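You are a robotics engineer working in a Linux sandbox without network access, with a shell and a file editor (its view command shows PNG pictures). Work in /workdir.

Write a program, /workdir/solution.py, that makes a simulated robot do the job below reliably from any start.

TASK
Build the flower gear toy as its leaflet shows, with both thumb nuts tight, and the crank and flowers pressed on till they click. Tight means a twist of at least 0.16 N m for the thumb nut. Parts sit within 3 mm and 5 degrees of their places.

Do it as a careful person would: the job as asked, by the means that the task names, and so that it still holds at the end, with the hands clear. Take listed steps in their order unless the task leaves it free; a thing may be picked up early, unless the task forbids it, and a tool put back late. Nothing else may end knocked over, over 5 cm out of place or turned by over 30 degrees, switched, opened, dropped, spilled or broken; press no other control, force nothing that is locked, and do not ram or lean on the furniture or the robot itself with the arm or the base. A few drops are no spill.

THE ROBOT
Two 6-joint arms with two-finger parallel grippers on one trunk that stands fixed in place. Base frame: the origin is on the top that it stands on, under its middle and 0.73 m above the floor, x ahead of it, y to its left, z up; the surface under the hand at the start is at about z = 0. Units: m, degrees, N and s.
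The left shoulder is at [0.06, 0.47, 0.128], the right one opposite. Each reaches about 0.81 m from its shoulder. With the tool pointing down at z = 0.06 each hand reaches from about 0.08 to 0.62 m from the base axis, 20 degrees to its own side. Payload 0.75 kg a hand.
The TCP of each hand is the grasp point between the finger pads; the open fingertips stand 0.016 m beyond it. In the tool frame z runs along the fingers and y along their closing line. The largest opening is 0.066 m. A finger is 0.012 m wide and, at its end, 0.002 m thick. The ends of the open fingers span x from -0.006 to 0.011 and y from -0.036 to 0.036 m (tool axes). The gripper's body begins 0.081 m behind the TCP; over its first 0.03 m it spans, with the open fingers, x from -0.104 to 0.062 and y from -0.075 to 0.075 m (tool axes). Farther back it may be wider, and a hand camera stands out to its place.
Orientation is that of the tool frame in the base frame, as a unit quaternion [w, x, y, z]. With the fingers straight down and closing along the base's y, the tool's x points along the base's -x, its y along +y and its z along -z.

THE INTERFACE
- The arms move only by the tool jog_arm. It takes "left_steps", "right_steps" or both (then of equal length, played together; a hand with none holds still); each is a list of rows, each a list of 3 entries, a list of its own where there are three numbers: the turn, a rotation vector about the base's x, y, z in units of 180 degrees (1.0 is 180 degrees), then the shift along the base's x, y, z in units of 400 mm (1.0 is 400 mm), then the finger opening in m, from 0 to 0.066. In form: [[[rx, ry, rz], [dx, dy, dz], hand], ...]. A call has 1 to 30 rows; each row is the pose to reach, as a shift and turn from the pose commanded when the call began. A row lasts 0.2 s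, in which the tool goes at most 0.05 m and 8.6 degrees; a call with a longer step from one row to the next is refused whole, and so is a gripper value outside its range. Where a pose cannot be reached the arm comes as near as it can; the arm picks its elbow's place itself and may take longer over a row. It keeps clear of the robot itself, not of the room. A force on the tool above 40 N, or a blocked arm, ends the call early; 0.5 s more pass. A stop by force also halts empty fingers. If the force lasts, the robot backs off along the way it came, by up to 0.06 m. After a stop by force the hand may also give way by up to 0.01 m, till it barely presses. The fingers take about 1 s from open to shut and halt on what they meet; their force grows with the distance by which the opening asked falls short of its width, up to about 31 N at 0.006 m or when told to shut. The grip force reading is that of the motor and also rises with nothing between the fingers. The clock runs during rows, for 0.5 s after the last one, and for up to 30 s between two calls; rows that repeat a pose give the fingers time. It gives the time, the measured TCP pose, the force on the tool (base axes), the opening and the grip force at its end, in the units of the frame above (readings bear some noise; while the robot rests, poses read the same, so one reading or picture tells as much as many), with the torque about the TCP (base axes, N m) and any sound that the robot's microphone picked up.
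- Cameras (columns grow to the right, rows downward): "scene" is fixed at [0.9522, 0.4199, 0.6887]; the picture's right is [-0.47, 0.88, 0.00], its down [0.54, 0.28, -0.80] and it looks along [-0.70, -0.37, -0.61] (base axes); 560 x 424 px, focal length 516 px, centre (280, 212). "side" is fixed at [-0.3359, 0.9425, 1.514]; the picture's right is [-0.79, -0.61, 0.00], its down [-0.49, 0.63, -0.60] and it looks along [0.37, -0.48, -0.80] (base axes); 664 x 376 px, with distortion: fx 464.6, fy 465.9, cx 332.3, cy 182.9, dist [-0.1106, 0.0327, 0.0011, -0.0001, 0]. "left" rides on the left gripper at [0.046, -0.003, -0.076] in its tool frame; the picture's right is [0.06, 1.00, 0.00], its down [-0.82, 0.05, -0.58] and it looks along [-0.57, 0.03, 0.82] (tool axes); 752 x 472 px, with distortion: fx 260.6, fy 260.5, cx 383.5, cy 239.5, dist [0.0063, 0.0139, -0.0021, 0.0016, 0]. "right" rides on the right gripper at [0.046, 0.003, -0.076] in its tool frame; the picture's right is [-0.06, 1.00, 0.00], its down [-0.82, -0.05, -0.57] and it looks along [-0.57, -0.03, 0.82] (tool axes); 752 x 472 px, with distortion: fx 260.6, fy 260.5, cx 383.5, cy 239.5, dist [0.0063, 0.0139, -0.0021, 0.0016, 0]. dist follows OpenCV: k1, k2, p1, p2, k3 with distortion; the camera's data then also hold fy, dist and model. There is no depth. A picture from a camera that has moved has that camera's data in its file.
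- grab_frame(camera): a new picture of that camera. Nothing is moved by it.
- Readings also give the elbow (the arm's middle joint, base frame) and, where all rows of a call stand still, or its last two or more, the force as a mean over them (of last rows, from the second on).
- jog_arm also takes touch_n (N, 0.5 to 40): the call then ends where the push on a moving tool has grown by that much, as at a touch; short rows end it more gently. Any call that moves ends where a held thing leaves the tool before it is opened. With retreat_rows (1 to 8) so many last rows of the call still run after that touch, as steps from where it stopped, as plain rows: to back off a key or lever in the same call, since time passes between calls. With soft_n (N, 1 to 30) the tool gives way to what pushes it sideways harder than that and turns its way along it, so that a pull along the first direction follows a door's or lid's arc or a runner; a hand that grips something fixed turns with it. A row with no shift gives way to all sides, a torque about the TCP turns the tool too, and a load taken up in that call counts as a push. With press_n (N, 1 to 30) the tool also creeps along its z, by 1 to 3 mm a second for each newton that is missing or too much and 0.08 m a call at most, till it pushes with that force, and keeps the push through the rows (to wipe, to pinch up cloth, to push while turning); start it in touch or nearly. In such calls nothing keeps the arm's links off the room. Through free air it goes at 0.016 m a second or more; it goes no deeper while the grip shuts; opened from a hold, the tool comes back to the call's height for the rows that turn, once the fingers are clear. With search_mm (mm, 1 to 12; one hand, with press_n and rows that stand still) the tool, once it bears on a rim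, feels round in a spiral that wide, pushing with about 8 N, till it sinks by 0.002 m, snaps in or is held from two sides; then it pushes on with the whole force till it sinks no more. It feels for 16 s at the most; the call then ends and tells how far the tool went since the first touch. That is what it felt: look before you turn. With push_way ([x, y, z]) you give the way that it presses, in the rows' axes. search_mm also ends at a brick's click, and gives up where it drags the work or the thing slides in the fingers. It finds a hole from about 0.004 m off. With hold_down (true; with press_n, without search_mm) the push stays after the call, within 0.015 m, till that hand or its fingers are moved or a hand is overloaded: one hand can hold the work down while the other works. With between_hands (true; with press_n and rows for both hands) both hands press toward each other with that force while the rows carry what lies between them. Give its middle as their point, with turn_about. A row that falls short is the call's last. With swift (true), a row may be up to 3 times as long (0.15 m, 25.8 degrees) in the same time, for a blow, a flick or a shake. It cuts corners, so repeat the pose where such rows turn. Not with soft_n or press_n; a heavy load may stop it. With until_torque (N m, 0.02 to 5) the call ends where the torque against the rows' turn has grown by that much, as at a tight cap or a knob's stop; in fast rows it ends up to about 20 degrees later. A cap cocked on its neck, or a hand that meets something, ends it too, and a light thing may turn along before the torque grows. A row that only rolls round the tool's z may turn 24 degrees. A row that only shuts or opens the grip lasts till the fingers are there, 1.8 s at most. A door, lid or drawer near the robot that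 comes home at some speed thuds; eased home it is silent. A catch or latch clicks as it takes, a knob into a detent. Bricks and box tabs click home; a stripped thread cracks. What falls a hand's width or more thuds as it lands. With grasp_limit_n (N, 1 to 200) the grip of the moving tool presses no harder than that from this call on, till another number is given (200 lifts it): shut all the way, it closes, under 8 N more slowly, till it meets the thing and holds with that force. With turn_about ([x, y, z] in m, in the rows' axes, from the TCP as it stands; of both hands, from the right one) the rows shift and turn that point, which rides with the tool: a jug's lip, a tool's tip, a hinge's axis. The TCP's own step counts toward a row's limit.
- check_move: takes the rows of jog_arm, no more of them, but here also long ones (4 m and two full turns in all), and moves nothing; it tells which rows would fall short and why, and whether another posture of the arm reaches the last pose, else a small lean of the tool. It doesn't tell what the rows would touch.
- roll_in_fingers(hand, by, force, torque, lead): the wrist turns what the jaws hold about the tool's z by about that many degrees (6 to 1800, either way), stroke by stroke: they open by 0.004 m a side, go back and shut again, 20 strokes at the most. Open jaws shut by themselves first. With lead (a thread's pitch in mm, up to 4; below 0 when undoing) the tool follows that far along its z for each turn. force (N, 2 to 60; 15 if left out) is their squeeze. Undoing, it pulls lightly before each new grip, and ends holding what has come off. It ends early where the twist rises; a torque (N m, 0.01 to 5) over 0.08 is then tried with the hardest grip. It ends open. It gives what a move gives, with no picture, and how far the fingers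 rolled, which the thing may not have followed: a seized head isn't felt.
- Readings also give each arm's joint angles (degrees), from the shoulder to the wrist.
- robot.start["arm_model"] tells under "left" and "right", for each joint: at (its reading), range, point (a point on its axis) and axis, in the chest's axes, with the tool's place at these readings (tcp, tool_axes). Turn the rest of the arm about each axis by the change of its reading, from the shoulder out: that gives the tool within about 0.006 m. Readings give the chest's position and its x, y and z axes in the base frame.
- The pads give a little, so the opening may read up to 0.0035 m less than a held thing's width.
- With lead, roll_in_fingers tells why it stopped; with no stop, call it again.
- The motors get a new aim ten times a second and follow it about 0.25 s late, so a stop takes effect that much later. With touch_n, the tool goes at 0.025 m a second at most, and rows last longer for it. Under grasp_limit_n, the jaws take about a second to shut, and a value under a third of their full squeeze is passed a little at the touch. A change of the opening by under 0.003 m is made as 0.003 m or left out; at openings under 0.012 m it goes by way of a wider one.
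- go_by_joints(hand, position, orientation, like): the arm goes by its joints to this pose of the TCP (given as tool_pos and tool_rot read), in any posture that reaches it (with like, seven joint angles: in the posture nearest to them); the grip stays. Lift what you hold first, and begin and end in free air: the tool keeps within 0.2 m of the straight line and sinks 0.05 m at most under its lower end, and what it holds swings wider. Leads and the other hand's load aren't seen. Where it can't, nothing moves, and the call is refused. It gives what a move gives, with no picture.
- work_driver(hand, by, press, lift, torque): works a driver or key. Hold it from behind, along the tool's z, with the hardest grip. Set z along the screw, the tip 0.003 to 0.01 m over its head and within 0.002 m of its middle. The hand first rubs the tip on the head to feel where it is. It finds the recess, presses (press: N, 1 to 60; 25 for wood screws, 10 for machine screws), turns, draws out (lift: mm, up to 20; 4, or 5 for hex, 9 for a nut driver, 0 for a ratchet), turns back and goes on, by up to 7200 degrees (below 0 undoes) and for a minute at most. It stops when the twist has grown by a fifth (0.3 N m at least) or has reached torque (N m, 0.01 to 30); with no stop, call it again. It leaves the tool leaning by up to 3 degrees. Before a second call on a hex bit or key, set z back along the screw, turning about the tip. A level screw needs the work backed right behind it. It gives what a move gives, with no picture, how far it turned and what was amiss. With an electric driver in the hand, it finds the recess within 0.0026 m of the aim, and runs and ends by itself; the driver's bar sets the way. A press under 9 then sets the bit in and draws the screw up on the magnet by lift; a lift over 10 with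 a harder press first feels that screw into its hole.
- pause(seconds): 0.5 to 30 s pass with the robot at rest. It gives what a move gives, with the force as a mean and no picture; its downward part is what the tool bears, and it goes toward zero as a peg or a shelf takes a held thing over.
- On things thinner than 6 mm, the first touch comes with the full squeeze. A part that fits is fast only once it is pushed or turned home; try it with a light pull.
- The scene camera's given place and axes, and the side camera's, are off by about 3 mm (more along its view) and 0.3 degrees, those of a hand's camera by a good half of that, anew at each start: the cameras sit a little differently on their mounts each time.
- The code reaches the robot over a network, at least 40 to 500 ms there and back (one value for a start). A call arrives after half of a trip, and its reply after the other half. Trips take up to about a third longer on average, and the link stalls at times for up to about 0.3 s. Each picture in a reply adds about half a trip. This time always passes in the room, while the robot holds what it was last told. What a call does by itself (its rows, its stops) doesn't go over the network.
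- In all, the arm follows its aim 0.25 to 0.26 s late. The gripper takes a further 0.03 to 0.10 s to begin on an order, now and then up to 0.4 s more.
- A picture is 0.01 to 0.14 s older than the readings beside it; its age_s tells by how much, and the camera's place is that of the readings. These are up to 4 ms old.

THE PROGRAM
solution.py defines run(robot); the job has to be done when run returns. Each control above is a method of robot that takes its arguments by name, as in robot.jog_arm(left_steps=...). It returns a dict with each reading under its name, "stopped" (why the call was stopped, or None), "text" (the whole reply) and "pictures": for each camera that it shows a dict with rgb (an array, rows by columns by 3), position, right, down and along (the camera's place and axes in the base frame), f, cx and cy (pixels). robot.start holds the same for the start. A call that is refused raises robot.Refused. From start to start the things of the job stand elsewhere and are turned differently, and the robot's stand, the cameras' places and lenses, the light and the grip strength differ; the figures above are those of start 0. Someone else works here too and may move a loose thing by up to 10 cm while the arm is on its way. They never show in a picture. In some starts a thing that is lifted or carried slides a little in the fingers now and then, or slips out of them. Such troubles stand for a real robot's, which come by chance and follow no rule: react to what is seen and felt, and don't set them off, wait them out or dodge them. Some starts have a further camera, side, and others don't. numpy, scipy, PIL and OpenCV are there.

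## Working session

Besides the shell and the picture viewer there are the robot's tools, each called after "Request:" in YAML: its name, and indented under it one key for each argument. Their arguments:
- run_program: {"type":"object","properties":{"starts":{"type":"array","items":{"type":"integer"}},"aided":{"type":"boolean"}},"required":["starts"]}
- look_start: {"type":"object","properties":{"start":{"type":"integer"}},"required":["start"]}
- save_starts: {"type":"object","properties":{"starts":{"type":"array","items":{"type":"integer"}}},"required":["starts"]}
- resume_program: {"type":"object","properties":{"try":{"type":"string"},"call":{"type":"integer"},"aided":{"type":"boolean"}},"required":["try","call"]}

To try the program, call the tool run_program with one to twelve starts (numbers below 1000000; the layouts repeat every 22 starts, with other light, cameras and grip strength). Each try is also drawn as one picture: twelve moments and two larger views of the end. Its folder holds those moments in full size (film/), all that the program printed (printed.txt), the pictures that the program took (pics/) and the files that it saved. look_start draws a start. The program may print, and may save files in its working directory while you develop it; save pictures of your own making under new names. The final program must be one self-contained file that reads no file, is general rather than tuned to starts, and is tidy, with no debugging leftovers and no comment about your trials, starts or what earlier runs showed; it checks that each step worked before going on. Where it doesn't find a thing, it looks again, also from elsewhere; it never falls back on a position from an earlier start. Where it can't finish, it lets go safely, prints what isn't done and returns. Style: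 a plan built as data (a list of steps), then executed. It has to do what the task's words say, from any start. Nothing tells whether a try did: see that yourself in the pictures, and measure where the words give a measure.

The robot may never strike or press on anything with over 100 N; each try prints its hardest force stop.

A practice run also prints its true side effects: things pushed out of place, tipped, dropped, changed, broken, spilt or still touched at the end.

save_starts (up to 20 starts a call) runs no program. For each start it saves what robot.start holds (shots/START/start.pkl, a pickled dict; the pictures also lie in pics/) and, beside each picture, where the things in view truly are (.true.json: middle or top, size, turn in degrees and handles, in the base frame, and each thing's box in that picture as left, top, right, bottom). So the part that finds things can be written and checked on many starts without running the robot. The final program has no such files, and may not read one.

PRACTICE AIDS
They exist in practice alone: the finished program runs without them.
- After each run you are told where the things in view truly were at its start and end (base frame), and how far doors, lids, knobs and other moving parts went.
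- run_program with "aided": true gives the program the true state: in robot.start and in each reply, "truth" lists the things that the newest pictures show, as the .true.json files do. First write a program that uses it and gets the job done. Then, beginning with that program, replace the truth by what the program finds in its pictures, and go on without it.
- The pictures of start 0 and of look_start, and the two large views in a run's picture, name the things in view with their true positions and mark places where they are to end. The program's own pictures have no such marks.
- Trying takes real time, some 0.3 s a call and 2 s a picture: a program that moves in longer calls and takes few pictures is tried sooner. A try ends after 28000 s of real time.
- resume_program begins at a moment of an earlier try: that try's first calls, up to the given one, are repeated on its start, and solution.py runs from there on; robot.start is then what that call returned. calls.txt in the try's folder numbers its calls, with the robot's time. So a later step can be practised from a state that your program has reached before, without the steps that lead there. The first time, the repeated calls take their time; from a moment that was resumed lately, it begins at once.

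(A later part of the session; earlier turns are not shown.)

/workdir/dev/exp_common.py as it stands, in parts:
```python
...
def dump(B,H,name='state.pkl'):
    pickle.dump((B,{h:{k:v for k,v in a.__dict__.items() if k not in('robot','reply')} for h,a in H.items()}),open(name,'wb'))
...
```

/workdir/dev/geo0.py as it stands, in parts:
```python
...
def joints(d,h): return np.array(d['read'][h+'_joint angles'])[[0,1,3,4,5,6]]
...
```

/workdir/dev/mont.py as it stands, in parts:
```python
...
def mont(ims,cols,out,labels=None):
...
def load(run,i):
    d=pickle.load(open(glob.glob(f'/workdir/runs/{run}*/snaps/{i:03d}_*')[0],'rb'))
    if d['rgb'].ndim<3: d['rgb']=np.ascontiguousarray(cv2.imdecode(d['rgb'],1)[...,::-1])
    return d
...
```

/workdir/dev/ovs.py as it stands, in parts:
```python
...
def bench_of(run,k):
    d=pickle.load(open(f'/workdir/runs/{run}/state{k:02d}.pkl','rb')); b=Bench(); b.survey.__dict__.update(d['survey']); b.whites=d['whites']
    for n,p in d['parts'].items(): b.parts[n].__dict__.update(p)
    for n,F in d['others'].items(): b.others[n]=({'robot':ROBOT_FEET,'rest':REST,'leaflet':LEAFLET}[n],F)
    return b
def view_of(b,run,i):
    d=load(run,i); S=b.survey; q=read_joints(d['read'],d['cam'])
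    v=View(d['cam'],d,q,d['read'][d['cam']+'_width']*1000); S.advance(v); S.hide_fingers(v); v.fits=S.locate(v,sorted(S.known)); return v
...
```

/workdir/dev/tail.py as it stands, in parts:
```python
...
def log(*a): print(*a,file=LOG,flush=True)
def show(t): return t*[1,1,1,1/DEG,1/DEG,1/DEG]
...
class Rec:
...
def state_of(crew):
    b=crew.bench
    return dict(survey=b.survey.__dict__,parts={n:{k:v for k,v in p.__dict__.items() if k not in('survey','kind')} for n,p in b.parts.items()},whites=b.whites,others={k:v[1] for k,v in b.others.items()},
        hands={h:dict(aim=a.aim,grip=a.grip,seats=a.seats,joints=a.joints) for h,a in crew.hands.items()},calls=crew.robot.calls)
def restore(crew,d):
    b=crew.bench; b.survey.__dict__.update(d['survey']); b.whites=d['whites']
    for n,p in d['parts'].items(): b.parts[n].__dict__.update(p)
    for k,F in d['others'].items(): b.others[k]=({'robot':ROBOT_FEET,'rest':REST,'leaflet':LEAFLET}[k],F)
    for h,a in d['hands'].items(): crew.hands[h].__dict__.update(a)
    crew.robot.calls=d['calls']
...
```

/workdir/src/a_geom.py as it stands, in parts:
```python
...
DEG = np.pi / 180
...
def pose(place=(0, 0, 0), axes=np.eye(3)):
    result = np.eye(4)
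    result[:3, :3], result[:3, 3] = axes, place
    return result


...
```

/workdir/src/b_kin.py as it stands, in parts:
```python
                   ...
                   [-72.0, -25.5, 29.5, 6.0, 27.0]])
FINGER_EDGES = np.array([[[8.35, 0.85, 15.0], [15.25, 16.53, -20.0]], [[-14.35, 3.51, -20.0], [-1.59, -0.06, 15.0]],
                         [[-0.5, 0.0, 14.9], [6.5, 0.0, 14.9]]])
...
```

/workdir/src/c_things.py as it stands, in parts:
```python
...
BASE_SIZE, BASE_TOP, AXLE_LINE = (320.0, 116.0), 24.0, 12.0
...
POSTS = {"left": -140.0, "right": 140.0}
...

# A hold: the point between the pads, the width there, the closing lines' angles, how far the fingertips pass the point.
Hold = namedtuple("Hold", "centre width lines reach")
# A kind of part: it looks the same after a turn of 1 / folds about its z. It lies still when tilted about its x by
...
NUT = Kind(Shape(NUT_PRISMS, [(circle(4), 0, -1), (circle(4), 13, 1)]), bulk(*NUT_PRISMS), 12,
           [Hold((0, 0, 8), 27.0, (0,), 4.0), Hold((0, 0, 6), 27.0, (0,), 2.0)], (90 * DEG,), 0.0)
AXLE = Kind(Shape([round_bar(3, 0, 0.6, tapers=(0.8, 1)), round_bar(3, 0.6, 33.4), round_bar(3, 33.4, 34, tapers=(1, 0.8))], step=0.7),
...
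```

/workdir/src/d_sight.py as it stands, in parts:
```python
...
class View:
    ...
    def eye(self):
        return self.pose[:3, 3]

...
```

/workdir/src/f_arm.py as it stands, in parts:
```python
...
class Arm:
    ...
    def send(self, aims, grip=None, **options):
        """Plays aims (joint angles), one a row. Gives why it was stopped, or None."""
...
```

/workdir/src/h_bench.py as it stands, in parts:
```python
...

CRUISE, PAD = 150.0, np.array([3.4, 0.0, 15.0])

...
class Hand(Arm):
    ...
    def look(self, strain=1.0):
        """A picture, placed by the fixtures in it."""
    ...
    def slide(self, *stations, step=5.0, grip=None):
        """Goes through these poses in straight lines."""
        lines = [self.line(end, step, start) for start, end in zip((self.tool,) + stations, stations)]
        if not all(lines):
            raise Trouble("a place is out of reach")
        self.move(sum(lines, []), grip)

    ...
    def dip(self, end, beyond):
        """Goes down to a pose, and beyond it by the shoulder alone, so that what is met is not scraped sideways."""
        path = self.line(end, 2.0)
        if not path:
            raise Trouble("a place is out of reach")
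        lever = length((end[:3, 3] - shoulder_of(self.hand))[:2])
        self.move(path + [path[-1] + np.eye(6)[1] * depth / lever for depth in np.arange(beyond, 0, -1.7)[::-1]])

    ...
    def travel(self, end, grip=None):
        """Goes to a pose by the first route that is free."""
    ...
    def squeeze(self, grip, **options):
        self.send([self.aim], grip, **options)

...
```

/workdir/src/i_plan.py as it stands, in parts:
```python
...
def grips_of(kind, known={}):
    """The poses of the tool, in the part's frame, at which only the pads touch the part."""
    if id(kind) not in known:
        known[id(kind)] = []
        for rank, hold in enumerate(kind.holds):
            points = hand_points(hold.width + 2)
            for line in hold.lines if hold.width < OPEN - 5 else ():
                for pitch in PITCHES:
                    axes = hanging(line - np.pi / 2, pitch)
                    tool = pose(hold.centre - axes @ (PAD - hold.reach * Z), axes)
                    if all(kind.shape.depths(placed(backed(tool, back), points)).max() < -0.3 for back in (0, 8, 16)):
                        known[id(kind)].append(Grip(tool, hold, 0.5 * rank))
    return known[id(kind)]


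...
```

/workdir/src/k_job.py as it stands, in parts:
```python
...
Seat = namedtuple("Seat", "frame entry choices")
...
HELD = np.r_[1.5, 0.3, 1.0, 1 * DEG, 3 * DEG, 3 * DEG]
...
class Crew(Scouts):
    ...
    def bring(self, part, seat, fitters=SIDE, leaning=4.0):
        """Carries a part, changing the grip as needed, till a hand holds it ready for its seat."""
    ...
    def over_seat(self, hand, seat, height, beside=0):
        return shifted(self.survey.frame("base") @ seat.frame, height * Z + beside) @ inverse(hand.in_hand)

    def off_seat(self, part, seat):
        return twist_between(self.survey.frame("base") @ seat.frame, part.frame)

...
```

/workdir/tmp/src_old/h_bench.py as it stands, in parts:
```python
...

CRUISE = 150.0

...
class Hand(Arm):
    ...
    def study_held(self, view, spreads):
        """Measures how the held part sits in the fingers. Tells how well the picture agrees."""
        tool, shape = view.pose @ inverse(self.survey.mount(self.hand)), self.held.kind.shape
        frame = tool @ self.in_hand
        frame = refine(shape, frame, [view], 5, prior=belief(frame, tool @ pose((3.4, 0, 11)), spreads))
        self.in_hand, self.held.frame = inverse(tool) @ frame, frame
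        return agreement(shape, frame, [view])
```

```bash
cd /workdir; cat src/g_parts.py; cat dev/mont.py dev/ovs.py; ls dev runs
```

```text
from f_arm import *
from scipy import ndimage
from scipy.spatial import ConvexHull


# ---------------------------------------------------------------- finding the parts

# Bands of hue (from, to) with their least saturation, and whether the colour may burn out to white.
TINTS = {"red": ([(-5, 13, 0.42)], False), "pink": ([(-40, -5, 0.09)], True), "green": ([(90, 150, 0.18)], False),
         "blue": ([(205, 232, 0.3)], False), "yellow": ([(43, 68, 0.22), (37, 62, 0.58)], True)}


def table_white(view, survey):
    """The colour of the bare table, scaled to a green of one; None if too little of it is in view."""
    grid = np.stack(np.meshgrid(np.arange(120, 440, 8.0), np.arange(-520, 520, 8.0), [0.0]), -1).reshape(-1, 3)
    hidden = view.blind.copy()
    for name in survey.known:
        view.paint(hidden, placed(survey.frame(name), SCENERY[name].corners[0] * [1.06, 1.25, 1]))
    grid = grid[view.shows(grid, hidden)]
    if len(grid) < 100:
        return None
    colours = sampled(view.rgb, view.pixels(grid)[None])[0] + 1.0
    return np.median(colours / colours[:, 1:2], 0)


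def tinted(view, tint, white, with_glare=False):
    """The mask of the pixels that have this tint."""
    if not view.masks:
        hue, saturation, value = cv2.split(cv2.cvtColor(np.float32(view.rgb / white / 255), cv2.COLOR_RGB2HSV))
        for name, (bands, _) in TINTS.items():
            mask = np.any([((hue - low) % 360 < high - low) & (saturation > least) for low, high, least in bands], 0)
            mask = (mask & (value > 0.16) & (view.blind == 0)).astype(np.uint8)
            view.masks[name] = cv2.morphologyEx(mask, cv2.MORPH_OPEN, np.ones((2, 2)))
    if with_glare and TINTS[tint][1]:
        return view.masks[tint] | ((view.rgb.min(2) > 205) & (view.blind == 0))
    return view.masks[tint]


def clearance(points, solids, enough=15.0):
    """The least distance of the points from the table and the solids, counted up to enough; below 0 inside."""
    least = min(points[:, 2].min(), enough)
    for shape, frame in solids:
        local, margin = placed(inverse(frame), points), max(least, 0)
        local = local[((local > shape.low - margin) & (local < shape.high + margin)).all(1)]
        if len(local):
            least = min(least, -shape.depths(local).max())
    return float(least)


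def part_edges(view, shape, frame, reach, screens=()):
    """Matches the edges of a shape that no screen (shape, frame) hides. Gives the match and the shape's points."""
    points, ways, outer = shape.edges(placed(inverse(frame), view.eye))
    world = placed(frame, points)
    for other, place in screens:
        if len(world):
            into = inverse(place)
            clear = other.first_hit(placed(into, view.eye), placed(into, world)) > 0.99
            points, ways, outer, world = points[clear], ways[clear], outer[clear], world[clear]
    edges = Edges(view, view.rgb, world, ways @ frame[:3, :3].T, reach, least=5.0)
    edges.outer = outer
    return edges, points


def belief(frame, about, spreads):
    """The information on a frame that may shift and turn by these spreads at another frame, in that one's axes."""
    carry = np.kron(np.eye(2), about[:3, :3].T)
    carry[:3, 3:] = -about[:3, :3].T @ cross_matrix(about[:3, 3] - frame[:3, 3])
    return carry.T @ np.diag(1 / np.square(spreads)) @ carry


def refine(shape, frame, views, reach, screens=(), prior=np.diag([0.01] * 3 + [4.0] * 3)):
    """Fits a shape's edges in the pictures, from a pose near the right one."""
    start = frame
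    for reach in shrinking(reach):
        matches = [part_edges(view, shape, frame, reach, screens) for view in views]
        for _ in range(3):
            information, pull = prior.copy(), prior @ twist_between(frame, start)
            for edges, points in matches:
                gaps, slope, at = edges.misfit(placed(frame, points))
                rows = twist_slope(slope, at, frame[:3, 3])
                weights = np.minimum(edges.strength / 25, 1) * np.where(edges.outer, 1, 0.5)
                weighted = rows.T * robust_weights(gaps, reach / 2.5) * weights[edges.found]
                information += weighted @ rows
                pull += weighted @ gaps
            frame = nudged(frame, np.linalg.solve(information, pull))
    return frame


def agreement(shape, frame, views, screens=()):
    """The share of a shape's edges that the pictures show in their places."""
    matched = total = 0.0
    for view in views:
        edges, _ = part_edges(view, shape, frame, 2, screens)
        weights = np.where(edges.outer, 1, 0.5)
        matched += (weights * edges.found * np.exp(-0.5 * (edges.offsets / 0.6) ** 2) * np.minimum(edges.strength / 15, 1)).sum()
        total += (weights * edges.open).sum()
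    return matched / (total + 10)


def coloured_spots(views, masks, xs, ys):
    """Places where the pictures agree on a coloured patch, the best first."""
    grid = np.stack(np.meshgrid(np.arange(*xs, 4.0), np.arange(*ys, 4.0), [10.0, 20.0, 30.0], indexing="ij"), -1)
    hits, seen = np.zeros((2,) + grid.shape[:3])
    for view, mask in zip(views, masks):
        at = view.pixels(grid.reshape(len(grid), -1, 3))
        weight = (200 / np.linalg.norm(grid - view.eye, axis=-1)) ** 2
        hits += weight * sampled(mask, at, cv2.INTER_NEAREST).reshape(weight.shape)
        seen += weight * (sampled(view.blind, at, cv2.INTER_NEAREST, 1) == 0).reshape(weight.shape)
    votes = ndimage.uniform_filter(hits / (seen + 0.15), (5, 5, 1))
    peaks = (votes == ndimage.maximum_filter(votes, (9, 9, 5))) & (votes > 0.18)
    return list(grid[peaks][np.argsort(-votes[peaks])])


def patch_at(view, mask, spot, radius):
    """The outline (pixels) of the coloured patch at a spot, and which of its corners are its own."""
    sight = turn_onto(Z, unit(spot - view.eye))
    near, core = np.zeros((2,) + mask.shape, np.uint8)
    view.paint(near, spot + lifted(circle(radius + 12), 0) @ sight.T)
    view.paint(core, spot + lifted(circle(0.6 * radius), 0) @ sight.T)
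    count, labels = cv2.connectedComponents(mask & near)
    sizes = np.bincount(labels[core > 0], minlength=count + 1)[1:]
    if sizes.max() < 15:
        return np.zeros((0, 2)), np.zeros(0, bool)
    patch = np.isin(labels, 1 + np.flatnonzero(sizes > 0.15 * sizes.max()))
    hull = cv2.convexHull(np.argwhere(patch)[:, ::-1].astype(np.int32))[:, 0]
    return hull, cv2.dilate(view.blind | (1 - near), np.ones((5, 5)))[hull[:, 1], hull[:, 0]] == 0


def tangent_planes(views, masks, spot, radius):
    """Planes through the eyes that touch the coloured patch: outward normals, and distances from the spot."""
    planes = [np.zeros((0, 4))]
    for view, mask in zip(views, masks):
        hull, own = patch_at(view, mask, spot, radius)
        if len(hull):
            sight, ways = turn_onto(Z, unit(spot - view.eye)), circle(1.0, corners=12)
            rays = view.rays(hull) @ sight
            reach = rays[:, :2] / rays[:, 2:] @ ways.T
            normals = (unit(np.c_[ways, -reach.max(0)]) @ sight.T)[own[reach.argmax(0)]]
            planes.append(np.c_[normals, normals @ (view.eye - spot)])
    return np.concatenate(planes)


def attitudes(count, spins):
    """Turns that point z evenly all round, upright first, each with these spins about z."""
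    heights = np.linspace(1, -1, count)
    azimuths = np.arange(count) * np.pi * (3 - np.sqrt(5))
    return Rotation.from_euler("ZYZ", [(azimuth, np.arccos(height), spin - azimuth)
                                       for azimuth, height in zip(azimuths, heights) for spin in spins]).as_matrix()


def coloured_hull(shape):
    points = np.concatenate([corners for corners, white in zip(shape.corners, shape.white) if not white])
    return points[ConvexHull(points).vertices]


def likely_poses(kind, planes, spot, floors, count=5):
    """Poses of a part that fit the patch's tangent planes and reach down to one of the floors (heights)."""
    shape, normals = kind.shape, planes[:, :3]
    points = coloured_hull(shape) - shape.middle
    turns = attitudes(240, np.arange(0, 2 * np.pi / kind.folds - 1e-6, 20 * DEG))
    left = planes[:, 3] - np.concatenate([(normals @ some @ points.T).max(2) for some in np.array_split(turns, 12)])
    weights = np.ones_like(left)
    for _ in range(5):
        weighted = normals.T * weights[:, None]
        shifts = np.linalg.solve(weighted @ normals + 0.01 * np.eye(3), weighted @ left[..., None])[..., 0]
        misses = left - shifts @ normals.T
        weights = 1 / (1 + (misses / np.where(misses < 0, 1.0, 2.0)) ** 2)
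    lowest = spot[2] + shifts[:, 2] + (turns[:, 2] @ (kind.bulk.points - shape.middle).T).min(1)
    costs = (np.log1p(misses ** 2) * np.where(misses < 0, 0.6, 1)).sum(1)
    costs += 4 * np.log1p(np.abs(lowest[:, None] - floors).min(1) ** 2 / 9)
    poses, best = [], 0
    while len(poses) < count:
        poses.append(pose(spot + shifts[best] - turns[best] @ shape.middle, turns[best]))
        alike = turns[:, :, 2] @ turns[best, :, 2] > np.cos(24 * DEG)
        costs[alike & ((turns[:, :, 0] @ turns[best, :, 0] > 0.7) | (kind.folds > 1))] = np.inf
        best = np.argmin(costs)
    return poses


def best_spin(kind, frame, views, screens):
    spins = np.arange(6 if kind.folds > 1 else 1) * 2 * np.pi / kind.folds / 6
    return max((frame @ flat_pose(0, 0, spin) for spin in spins), key=lambda spun: agreement(kind.shape, spun, views, screens))


def merit(kind, frame, views, planes, spot, solids):
    """How well a pose explains the pictures: by the edges, by the patch's outline, and by resting on something."""
    misses = planes[:, 3] - ((placed(frame, coloured_hull(kind.shape)) - spot) @ planes[:, :3].T).max(0)
    outline = np.mean(1 / (1 + (misses / np.where(misses < 0, 3.0, 2.0)) ** 2))
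    gap = clearance(placed(frame, np.r_[kind.shape.points, kind.shape.edge_points]), solids)
    return agreement(kind.shape, frame, views, solids) * outline ** 0.5 / (1 + (max(abs(gap) - 1.5, 0) / 5) ** 2)


def recognise(kind, views, masks, spot, floors, solids):
    """The best pose of a part at a spot, with its merit."""
    planes = tangent_planes(views, masks, spot, kind.shape.radius)
    results = [(0.0, None)]
    for frame in likely_poses(kind, planes, spot, floors) if len(planes) >= 10 else ():
        frame = refine(kind.shape, best_spin(kind, frame, views[:2], solids), views[:3], 4, solids)
        frame = refine(kind.shape, best_spin(kind, frame, views[:2], solids), views, 3, solids)
        results.append((merit(kind, frame, views, planes, spot, solids), frame))
    return max(results, key=lambda result: result[0])


def find_leaflet(views, solids):
    """The leaflet's pose (the middle of its foot, z up its face), by the brightness within its rim."""
    wide, lean = LEAFLET_SIZE[0] / 2, pose(axes=turn(-X * LEAFLET_LEAN))
    foot = np.arange(10 - wide, wide, 20)[:, None] * X
    rising = np.arange(10, 130, 12)[:, None] * lean[:3, 2]
    inner, outer = (np.r_[foot + beside, rising + half * X, rising - half * X]
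                    for beside, half in ((4 * lean[:3, 2], wide - 4), (-4 * Y, wide + 4)))
    best = flat_pose(480, 0, -90 * DEG)
    for spans in ((0, 81, 12 * DEG), (210, 3, 0), (12, 6, 2 * DEG)):
        axes = [np.arange(-span, span + step / 2, step) for span, step in zip(spans, (3, 3, 0.5 * DEG))]
        frames = best @ np.array([flat_pose(*guess) for guess in np.stack(np.meshgrid(*axes), -1).reshape(-1, 3)])
        points = np.r_[inner, outer] @ frames[:, :3, :3].transpose(0, 2, 1) + frames[:, None, :3, 3]
        contrast = np.zeros(len(frames))
        for view in views:
            hidden, at = view.blind.copy(), view.pixels(points)
            for shape, frame in solids:
                view.paint(hidden, placed(frame, shape.corners[0]))
            shown = sampled(cv2.dilate(hidden, np.ones((5, 5))), at, cv2.INTER_NEAREST, 1) == 0
            inside, outside = np.split(np.where(shown, np.log(sampled(view.rgb, at).min(2) + 10.0), np.nan), 2, 1)
            contrast += np.nansum(np.clip(inside - outside, -0.3, 0.3), 1)
        best = frames[np.argmax(contrast)]
    return best @ lean
import sys,glob,pickle,cv2,numpy as np
def mont(ims,cols,out,labels=None):
    ims=[np.ascontiguousarray(i) for i in ims]
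    h=max(i.shape[0] for i in ims); w=max(i.shape[1] for i in ims)
    rows=(len(ims)+cols-1)//cols
    M=np.zeros((rows*h,cols*w,3),np.uint8)
    for k,i in enumerate(ims):
        i=i.copy()
        if labels: cv2.putText(i,str(labels[k]),(3,14),0,0.5,(255,0,255),1)
        M[k//cols*h:k//cols*h+i.shape[0],k%cols*w:k%cols*w+i.shape[1]]=i
    cv2.imwrite(out,M[...,::-1])
def load(run,i):
    d=pickle.load(open(glob.glob(f'/workdir/runs/{run}*/snaps/{i:03d}_*')[0],'rb'))
    if d['rgb'].ndim<3: d['rgb']=np.ascontiguousarray(cv2.imdecode(d['rgb'],1)[...,::-1])
    return d
if __name__=='__main__':
    run=sys.argv[1]; idx=eval(sys.argv[2]); cols=int(sys.argv[3]); crop=eval(sys.argv[4]) if len(sys.argv)>4 else (0,0,752,472); sc=float(sys.argv[5]) if len(sys.argv)>5 else 1
    ims=[load(run,i)['rgb'][crop[1]:crop[3],crop[0]:crop[2]] for i in idx]
    if sc!=1: ims=[cv2.resize(i,None,fx=sc,fy=sc,interpolation=cv2.INTER_CUBIC if sc>1 else cv2.INTER_AREA) for i in ims]
    mont(ims,cols,'/workdir/tmp/a.png',list(idx))
"""python3 ovs.py RUN STATE snap[,snap] [crop] [scale]: overlays known parts and fixtures"""
import sys,pickle; sys.path.insert(0,'/workdir/src')
from k_job import *
from mont import load,mont
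np.set_printoptions(precision=2,suppress=True,linewidth=200)
def bench_of(run,k):
    d=pickle.load(open(f'/workdir/runs/{run}/state{k:02d}.pkl','rb')); b=Bench(); b.survey.__dict__.update(d['survey']); b.whites=d['whites']
    for n,p in d['parts'].items(): b.parts[n].__dict__.update(p)
    for n,F in d['others'].items(): b.others[n]=({'robot':ROBOT_FEET,'rest':REST,'leaflet':LEAFLET}[n],F)
    return b
def view_of(b,run,i):
    d=load(run,i); S=b.survey; q=read_joints(d['read'],d['cam'])
    v=View(d['cam'],d,q,d['read'][d['cam']+'_width']*1000); S.advance(v); S.hide_fingers(v); v.fits=S.locate(v,sorted(S.known)); return v
def draw(v,things,crop,sc):
    im=cv2.resize(v.rgb[crop[1]:crop[3],crop[0]:crop[2]],None,fx=sc,fy=sc,interpolation=cv2.INTER_CUBIC)
    for shape,F in things:
        p=placed(F,shape.edges(placed(inverse(F),v.eye))[0]); p=p[v.ahead(p)[:,2]>10]
        for q in v.pixels(p):
            if np.abs(q).max()<3000: cv2.circle(im,tuple(np.round((q-crop[:2]+0.5)*sc-0.5).astype(int)),0,(0,255,0),-1)
    return im
if __name__=='__main__':
    run=sys.argv[1]; b=bench_of(run,int(sys.argv[2])); crop=eval(sys.argv[4]) if len(sys.argv)>4 else (0,0,752,472); sc=float(sys.argv[5]) if len(sys.argv)>5 else 1.5
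    ims=[]
    for i in eval('['+sys.argv[3]+']'):
        v=view_of(b,run,i); print(i,v.fits); ims.append(draw(v,[(p.kind.shape,p.frame) for p in b.seen_parts()],crop,sc))
    mont(ims,2 if len(ims)>1 else 1,'/workdir/tmp/a.png')
dev:
__pycache__
build.py
colstat.py
crops.py
exp1.py
exp2.py
exp_common.py
exp_data.py
find1.py
find2.py
fit2.py
fitdims.py
fitdims_min.py
fric.py
geo0.py
hyp.py
leaf.py
lib0.py
mont.py
off.py
ov.py
ovs.py
pegs.py
play.py
rec.py
showparts.py
sim0.py
stiff.py
t_axle.py
t_leaf.py
t_nuts.py
tail.py
torq.py

runs:
009_start12
009_start16
009_start18
009_start23
011_start2
011_start4
012_start2
013_start2
014_start2
014_start5
015_start2
015_start5
016_start2
017_start2
018_start2
019_start2
```

```bash
cd /workdir; ls runs/019_start2 runs/019_start2/film shots | head -80; tail -30 runs/019_start2/log.txt; grep -v '^ *$' start0/pics/000_scene.json | head -5; ls start0 start0/pics; du -sh runs shots; df -h . | tail -1
```

```text
runs/019_start2:
calls.txt
film
film.png
log.pkl
log.txt
pics
printed.txt
snaps
solution.py
state11.pkl
state12.pkl

runs/019_start2/film:
00_150s.png
01_171s.png
02_193s.png
03_206s.png
04_232s.png
05_264s.png
06_297s.png
07_332s.png
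08_370s.png
09_391s.png
10_436s.png
11_460s.png

shots:
0
1
10
11
12
13
14
15
16
17
18
19
2
20
21
22
23
24
25
3
4
5
6
7
8
9
STEP 11 fit_strip [] call 247 t 431.1 real 0 cpu 1
  plan 5.0 1 legs, checks 6
 leg right hold 30.0 from [403.27 -23.87  14.  ] tilt0 yaw90 to [295.41 -25.2   37.  ] tilt0 yaw90 (43.0, 38.0)
  look 0 {'gear b': False, 'strip': True, 'base': True} 6.1
  grasp [ 0.63  0.54 -0.16 -0.01  0.06  0.09] width 29.4 30.0
  look 1 {'base': True, 'gear b': True} 6.3
  held 0.89 [-1.81 -0.07 -0.75  0.17 -0.27  0.05]
  look 2 {'base': True, 'gear b': True} 3.4
  held 0.88 [-0.04 -0.   -0.01  0.02  0.02 -0.  ]
  peck [-0. -0.] [-0.91 -0.18  9.87 -0.13  0.18  0.02] [-2.1, -2.4, 1.9]
  down [-0.84 -0.08  0.72  0.14 -0.13 -0.12] [-0.4, -1.7, 11.1]
  look 3 {'base': True, 'gear b': True} 4.6
  seated 0.90 [-0.51 -0.97  0.94 -0.05 -0.05 -0.1 ]
END call 263 real 28 cpu 1 MB 109
{"position": [0.9522, 0.4199, 0.6887], "right": [-0.4663, 0.8846, 0.0], "down": [0.5367, 0.2829, -0.795], "along": [-0.7032, -0.3707, -0.6067], "f": 515.6, "cx": 280.0, "cy": 212.0, "age_s": 0.095}
start0:
pics

start0/pics:
000_left.json
000_left.png
000_right.json
000_right.png
000_scene.json
000_scene.png
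000_side.json
000_side.png
759M	runs
134M	shots
/dev/vda        252G  2.7G   79G   4% /
```

View /workdir/start0/pics/000_scene.png

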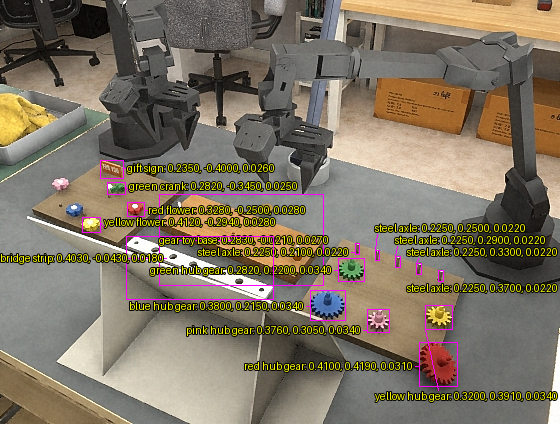

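```bash
cd /workdir; python3 - <<'E'
import cv2
a=cv2.imread('start0/pics/000_left.png'); b=cv2.imread('start0/pics/000_right.png')
import numpy as np
cv2.imwrite('tmp/b.png',np.vstack([cv2.resize(a[:260],None,fx=1.8,fy=1.8,interpolation=cv2.INTER_CUBIC),cv2.resize(b[:260],None,fx=1.8,fy=1.8,interpolation=cv2.INTER_CUBIC)]))
E
python3 dev/mont.py 014_start2 "range(15,27)" 3 "(100,0,700,400)" 0.8; python3 -c "
import json,glob
for f in sorted(glob.glob('/workdir/shots/2/*/*.true.json'))+sorted(glob.glob('/workdir/shots/2/*.true.json')):
    print(f)
    for t in json.load(open(f)):
        if 'nut' in str(t) or 'sign' in str(t) or 'crank' in str(t): print(t)
" | cut -c1-400
```

```text
/workdir/shots/2/pics/000_left.true.json
/workdir/shots/2/pics/000_right.true.json
/workdir/shots/2/pics/000_scene.true.json
/workdir/shots/2/pics/000_side.true.json
```

View /workdir/tmp/b.png

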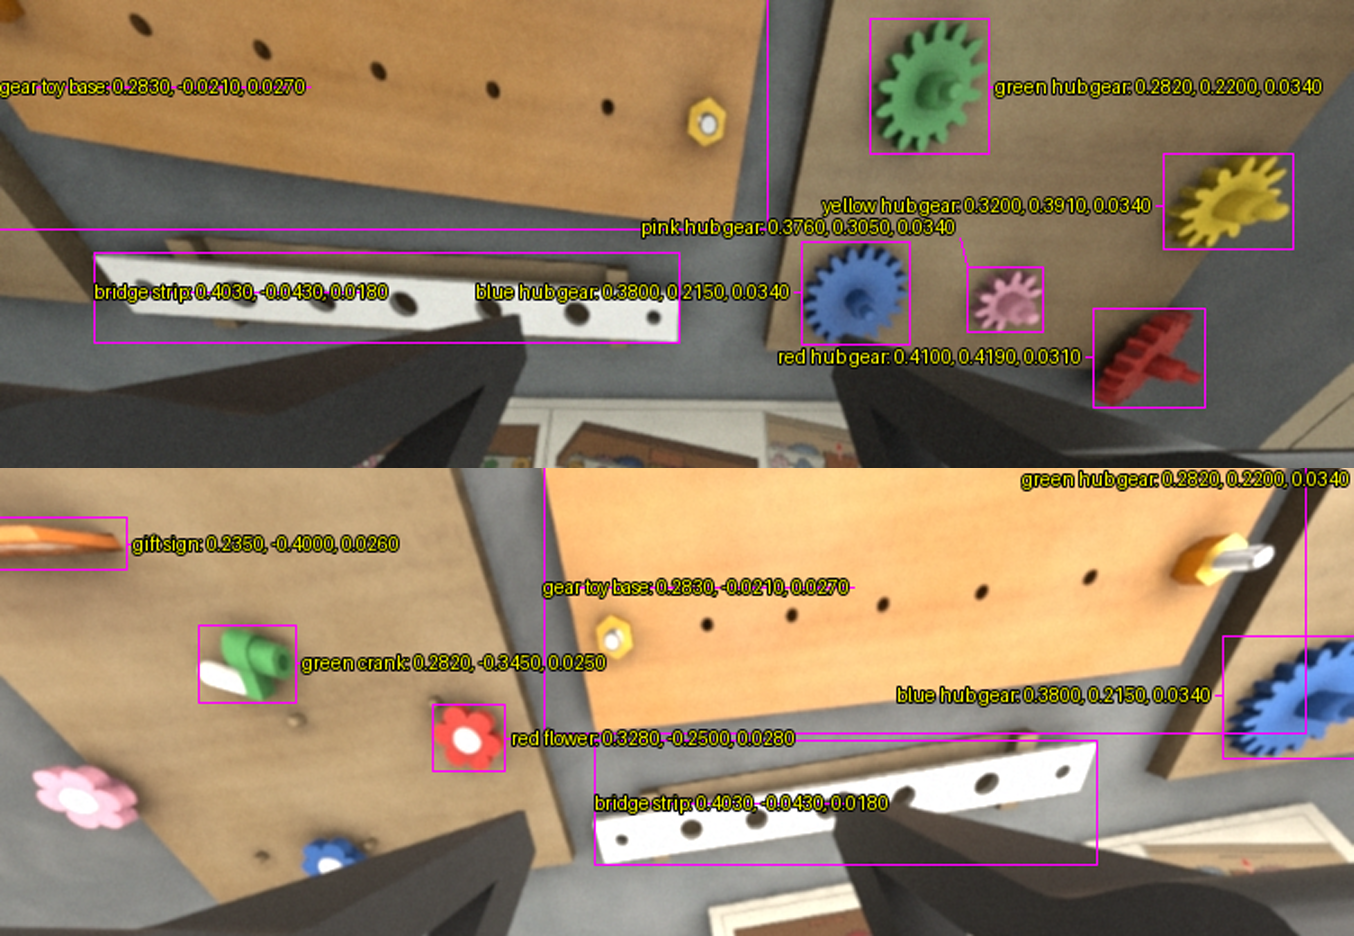

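View /workdir/tmp/a.png

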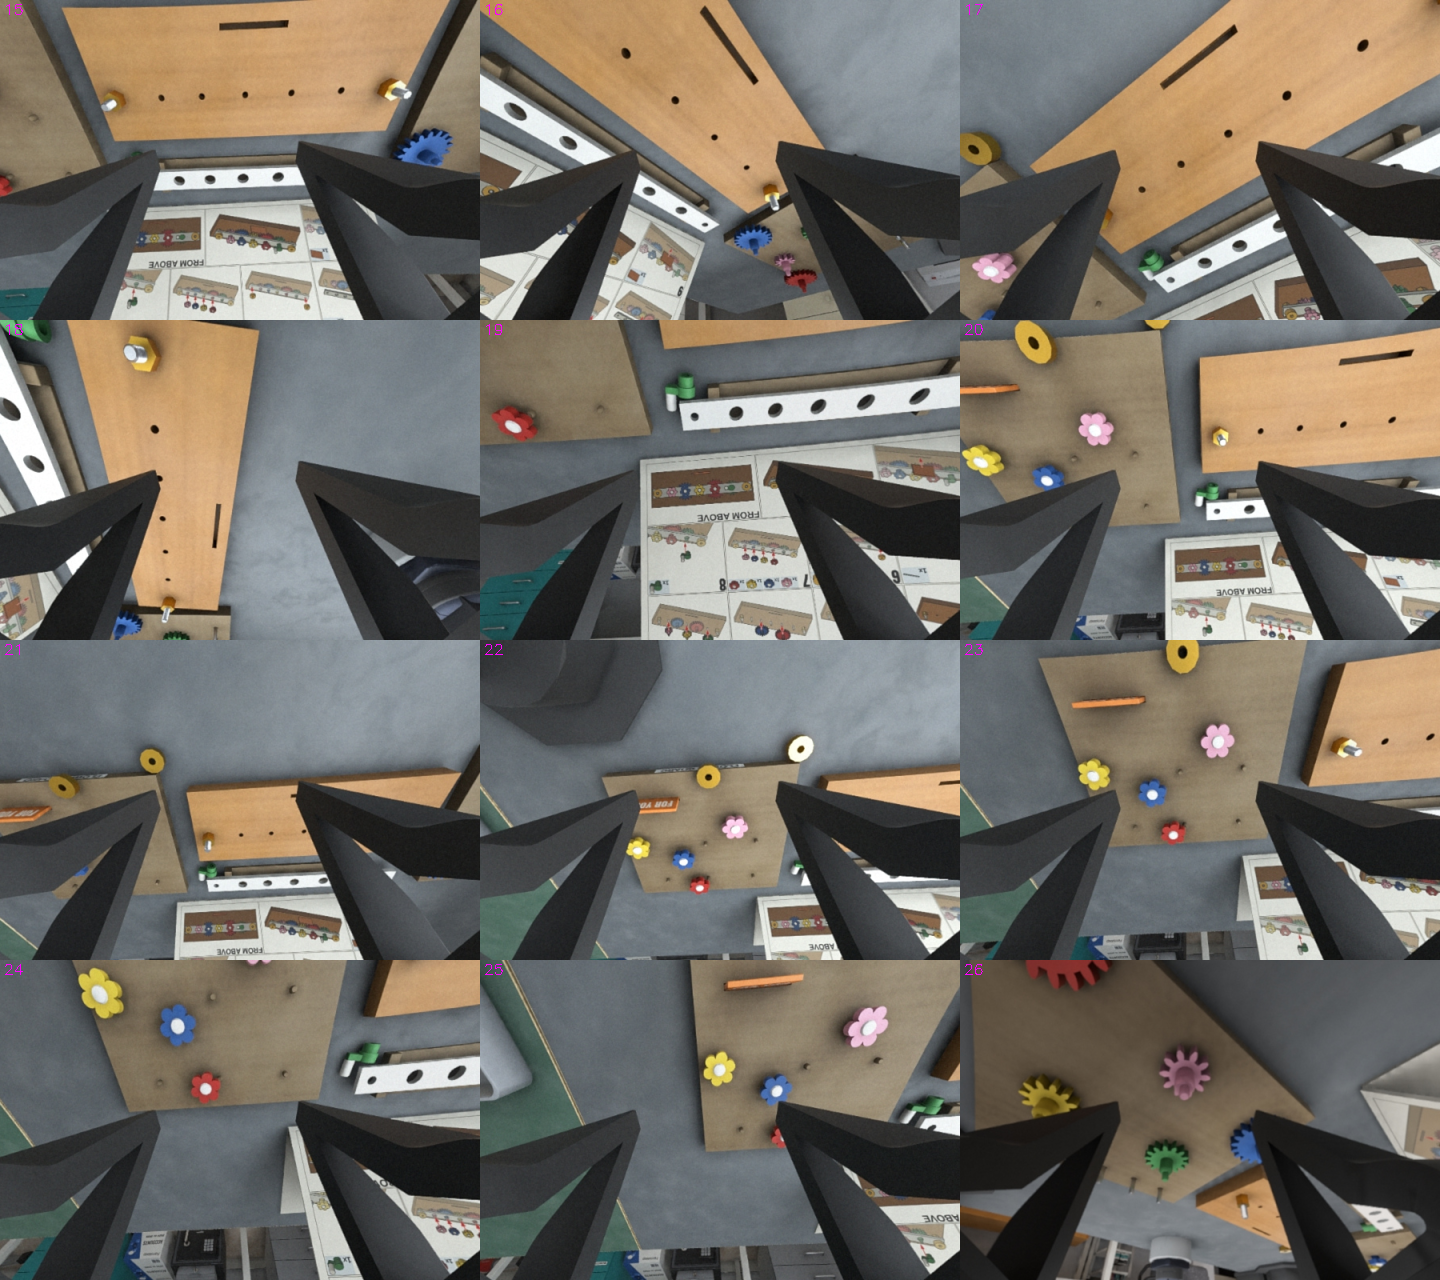

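```bash
cd /workdir; python3 - <<'E'
import re
p='src/c_things.py'; s=open(p).read()
s=s.replace('''# A hold: the point between the pads, the width there, the closing lines' angles, how far the fingertips pass the point.
Hold = namedtuple("Hold", "centre width lines reach")''','''# A hold: the point between the pads, the width there, the closing lines' angles, how far the fingertips pass the point,
# and the point's place along the tool's x.
Hold = namedtuple("Hold", "centre width lines reach across", defaults=(PAD[0],))''')
s=s.replace("[Hold((0, 0, 8), 27.0, (0,), 4.0), Hold((0, 0, 6), 27.0, (0,), 2.0)]","[Hold((0, 0, 8), 27.0, (0,), 4.0, 0.5), Hold((0, 0, 6), 27.0, (0,), 2.0, 0.5)]")
open(p,'w').write(s)
p='src/b_kin.py'; s=open(p).read()
s=s.replace("FINGER_EDGES = np","PAD = np.array([3.4, 0.0, 15.0])\nFINGER_EDGES = np",1); open(p,'w').write(s)
p='src/h_bench.py'; s=open(p).read()
s=s.replace("CRUISE, PAD = 150.0, np.array([3.4, 0.0, 15.0])","CRUISE = 150.0"); open(p,'w').write(s)
p='src/i_plan.py'; s=open(p).read()
s=s.replace("axes @ (PAD - hold.reach * Z), axes)","axes @ (hold.across, 0, PAD[2] - hold.reach), axes)"); open(p,'w').write(s)
E
cat > dev/exp3.py <<'E'
def run(robot):
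    global LOG
    LOG=open('log.txt','w'); robot=Rec(robot); crew=Crew(robot); t0=time.time()
    restore(crew,pickle.load(open('/workdir/runs/019_start2/state12.pkl','rb')))
    try:
        side='right'; part=crew.parts[side+' nut']; seat=Seat(pose((POSTS[side],AXLE_LINE,44)),10.5,12)
        hand,leg,seat=crew.bring(part,seat,[side],40.0)
        hand.travel(crew.over_seat(hand,seat,seat.entry+22)); crew.study_held(hand)
        def off(): return crew.off_seat(part,seat)
        def say(t): log('   ',t,robot.calls,show(off()),hand.reply[side+'_force'],hand.reply[side+'_moment'],hand.width,'J6 %.1f %.1f'%(hand.joints[5]/DEG,hand.aim[5]/DEG))
        log('in hand',hand.in_hand[:3,3])
        for bias in ([7.,0,0],[2.5,0,0],[0,1.5,0],[0,0,0]):
            hand.slide(crew.over_seat(hand,seat,seat.entry+12,np.array(bias)),step=3.0); crew.study_held(hand,HELD/2)
            hand.dip(crew.over_seat(hand,seat,seat.entry-3,np.array(bias)),5.0); say('peck %s'%bias)
        hand.look()
        pickle.dump(state_of(crew),open('state50.pkl','wb')); pickle.dump((hand.in_hand,seat.frame),open('held.pkl','wb')); log('call',robot.calls)
        for k in range(4):
            if hand.aim[5]>120*DEG: break
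            hand.send([hand.aim+np.eye(6)[5]*45*DEG]); say('turn')
        hand.look()
        hand.squeeze(35); say('open'); hand.look()
    except Exception as e:
        log(traceback.format_exc())
    pickle.dump(robot.log,open('log.pkl','wb'))
E
python3 dev/build.py exp=exp3
```

```text
1813 lines
```

Request:
resume_program:
  try: "019_start2"
  call: 263

```text
start 2: the program ran to its end; ended at 499 s after 26 calls; force stops 0; side effects: none; picture: runs/020_start2/film.png
truly, at the start (base frame, m): gear toy base middle [0.28, -0.025, 0.027], turned -90.0 degrees; green hub gear middle [0.287, 0.243, 0.034], turned -85.0 degrees; red hub gear middle [0.39, 0.393, 0.034], turned 67.0 degrees; yellow hub gear middle [0.28, 0.356, 0.034], turned -51.0 degrees; blue hub gear middle [0.371, 0.193, 0.034], turned 33.0 degrees; pink hub gear middle [0.373, 0.295, 0.034], turned -17.0 degrees; bridge strip middle [0.4, -0.025, 0.018], turned -90.0 degrees; gift sign middle [0.235, -0.4, 0.026], turned -90.0 degrees; green crank middle [0.38, -0.179, 0.008], turned -98.0 degrees; red flower middle [0.391, -0.356, 0.028], turned -135.0 degrees; yellow flower middle [0.303, -0.438, 0.028], turned -135.0 degrees; blue flower middle [0.33, -0.375, 0.028], turned 41.0 degrees; pink flower middle [0.276, -0.298, 0.028], turned -90.0 degrees; thumb nut middle [0.185, -0.221, 0.007], turned -46.0 degrees; thumb nut middle [0.204, -0.329, 0.024], turned -15.0 degrees; bridge rest middle [0.4, -0.025, 0.007], turned -90.0 degrees
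truly, at the end (base frame, m): gear toy base middle [0.279, -0.025, 0.027], turned -90.0 degrees; green hub gear middle [0.292, 0.068, 0.041], turned -106.0 degrees; red hub gear middle [0.291, 0.017, 0.041], turned 18.0 degrees; yellow hub gear middle [0.291, -0.032, 0.041], turned -74.0 degrees; blue hub gear middle [0.29, -0.077, 0.041], turned 9.0 degrees; pink hub gear middle [0.29, -0.12, 0.041], turned -72.0 degrees; bridge strip middle [0.29, -0.026, 0.041], turned -90.0 degrees; gift sign middle [0.235, -0.4, 0.026], turned -90.0 degrees; green crank middle [0.38, -0.179, 0.008], turned -98.0 degrees; red flower middle [0.391, -0.356, 0.028], turned -135.0 degrees; yellow flower middle [0.303, -0.438, 0.028], turned -135.0 degrees; blue flower middle [0.33, -0.375, 0.028], turned 41.0 degrees; pink flower middle [0.276, -0.298, 0.028], turned -90.0 degrees; thumb nut middle [0.185, -0.221, 0.007], turned -46.0 degrees; thumb nut middle [0.294, -0.151, 0.057], turned 119.0 degrees; flower board middle [0.31, -0.34, 0.012], turned -90.0 degrees
```

```bash
cd /workdir; cat runs/020_start2/log.txt
```

```text
  plan 4.0 1 legs, checks 2
 leg right hold 27.0 from [ 211.36 -330.     16.76] tilt0 yaw58 to [ 296.63 -165.11   44.  ] tilt0 yaw60 (40.0, 35.0)
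  look 0 {'base': True, 'flower': True} 1.8
  before 0.76 [-1.55  0.58  0.68  1.56  0.1   2.55]
  grasp [ 0.47  0.49  0.22 -0.17  0.14  0.08] width 25.2 27.0
  look 1 {'base': True, 'flower': True} 2.4
  held 0.78 [-1.03 -0.3  -0.83  0.38  0.42 -1.18]
in hand [-1.05 -0.3  17.95]
  look 2 {'base': True, 'flower': True} 2.0
  held 0.77 [-0.01 -0.02  0.07  0.04  0.08 -0.48]
    peck [7.0, 0, 0] 273 [ 6.93 -0.15 10.49  0.14  0.01 -0.15] [-6.1, -5.3, 15.7] [-0.01, -0.09, 0.05] 25.2 J6 -6.8 -6.6
  look 3 {'base': True, 'flower': True} 4.8
  held 0.74 [ 0.38  0.1  -0.19 -0.13 -0.   -1.17]
    peck [2.5, 0, 0] 276 [ 2.51 -0.5  10.26 -0.09 -0.1  -0.04] [-3.0, -4.2, 17.2] [-0.06, 0.21, 0.0] 24.8 J6 -4.9 -4.8
  look 4 {'base': True, 'flower': True} 2.8
  held 0.73 [ 0.17  0.04 -0.14 -0.14  0.02 -0.86]
    peck [0, 1.5, 0] 279 [-0.84  0.17  8.06 -0.17  0.09  0.13] [-1.6, -3.6, 16.5] [-0.12, 0.16, 0.03] 24.8 J6 -3.7 -3.4
  look 5 {'base': False, 'flower': True} 3.3
  held 0.72 [-0.06 -0.   -0.12  0.03 -0.71 -0.77]
    peck [0, 0, 0] 282 [-0.04 -1.13 10.6   0.06 -0.19 -0.11] [-5.2, -7.4, 17.6] [0.03, 0.14, 0.02] 24.8 J6 -2.8 -2.7
  look 6 {'base': False, 'flower': True} 3.6
call 283
    turn 284 [  0.3   -2.32  10.72  -0.33  -0.43 -44.6 ] [-3.5, -5.0, 17.2] [-0.12, 0.08, 0.06] 24.8 J6 41.8 42.3
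    turn 285 [  0.18  -2.98  10.46  -0.62  -0.49 -89.6 ] [-2.4, -5.1, 18.0] [-0.22, 0.25, 0.13] 24.8 J6 86.7 87.3
    turn 286 [   0.05   -2.38   10.31   -0.68   -0.59 -134.68] [-1.4, -3.8, 19.2] [-0.21, 0.27, 0.09] 24.8 J6 131.8 132.3
  look 7 {'base': False} 0.5
    open 288 [  -1.21   -2.96    1.66   -1.71   -1.11 -134.93] [2.4, 2.7, 3.7] [-0.26, 0.09, 0.06] 35.0 J6 132.1 132.3
  look 8 {'base': False, 'flower': True} 1.8
```

```bash
cd /workdir; python3 dev/mont.py 020_start2 "[1,2,4,5,7,8]" 2 "(0,0,752,400)" 1.0
```

```text
(no output)
```

View /workdir/tmp/a.png

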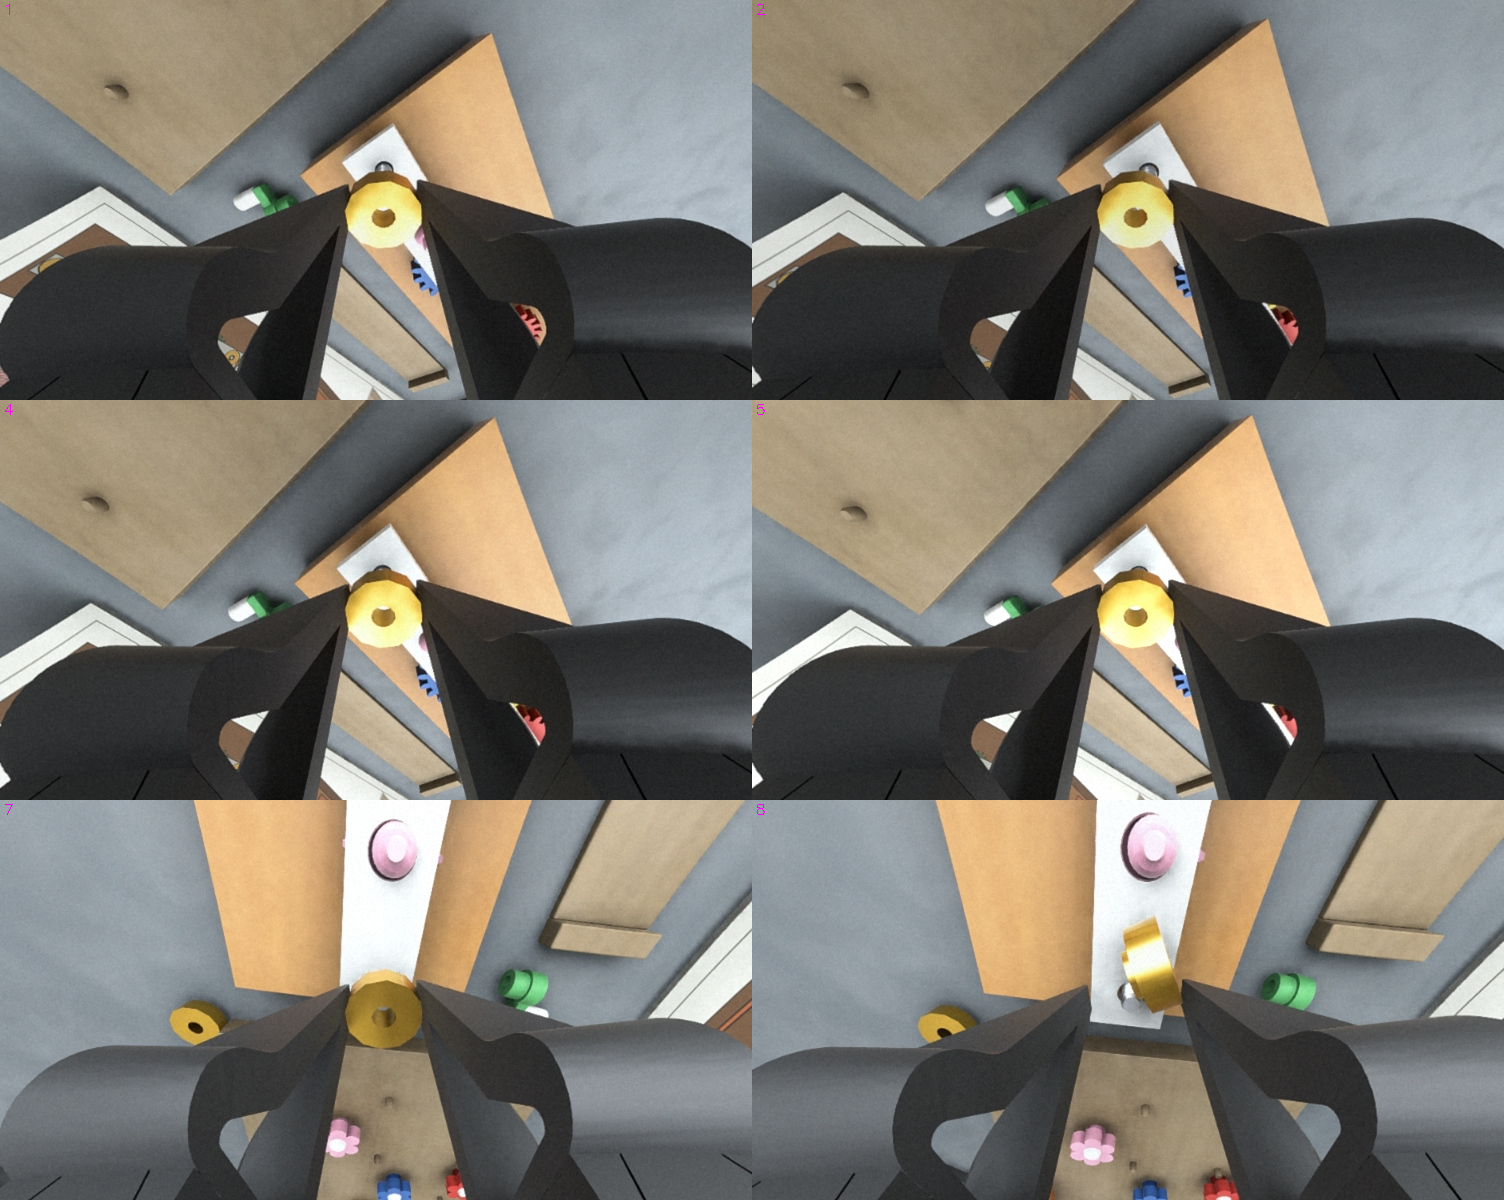

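```bash
cd /workdir/dev; cat > t_mask.py <<'E'
from ovs import *
ims=[]
for run,k,i in (('020_start2',50,5),('020_start2',50,7),('020_start2',50,8),('020_start2',50,0),('014_start2',2,28),('014_start2',7,47)):
    b=bench_of(run,k); v=view_of(b,run,i); im=(255*(v.rgb/255)**0.6).astype(np.uint8); print(v.width,v.fits)
    cv2.drawContours(im,cv2.findContours(v.blind,cv2.RETR_LIST,cv2.CHAIN_APPROX_NONE)[0],-1,(255,0,0),1); ims.append(im[:420])
mont(ims,2,'/workdir/tmp/a.png')
E
python3 t_mask.py
```

```text
24.8 {'base': False, 'flower board': True}
24.8 {'base': False, 'flower board': True}
35.0 {'base': False, 'flower board': True}
38.1 {'base': True, 'flower board': True}
66.10000000000001 {'gear board': True}
13.6 {'base': True, 'flower board': True, 'strip': True}
```

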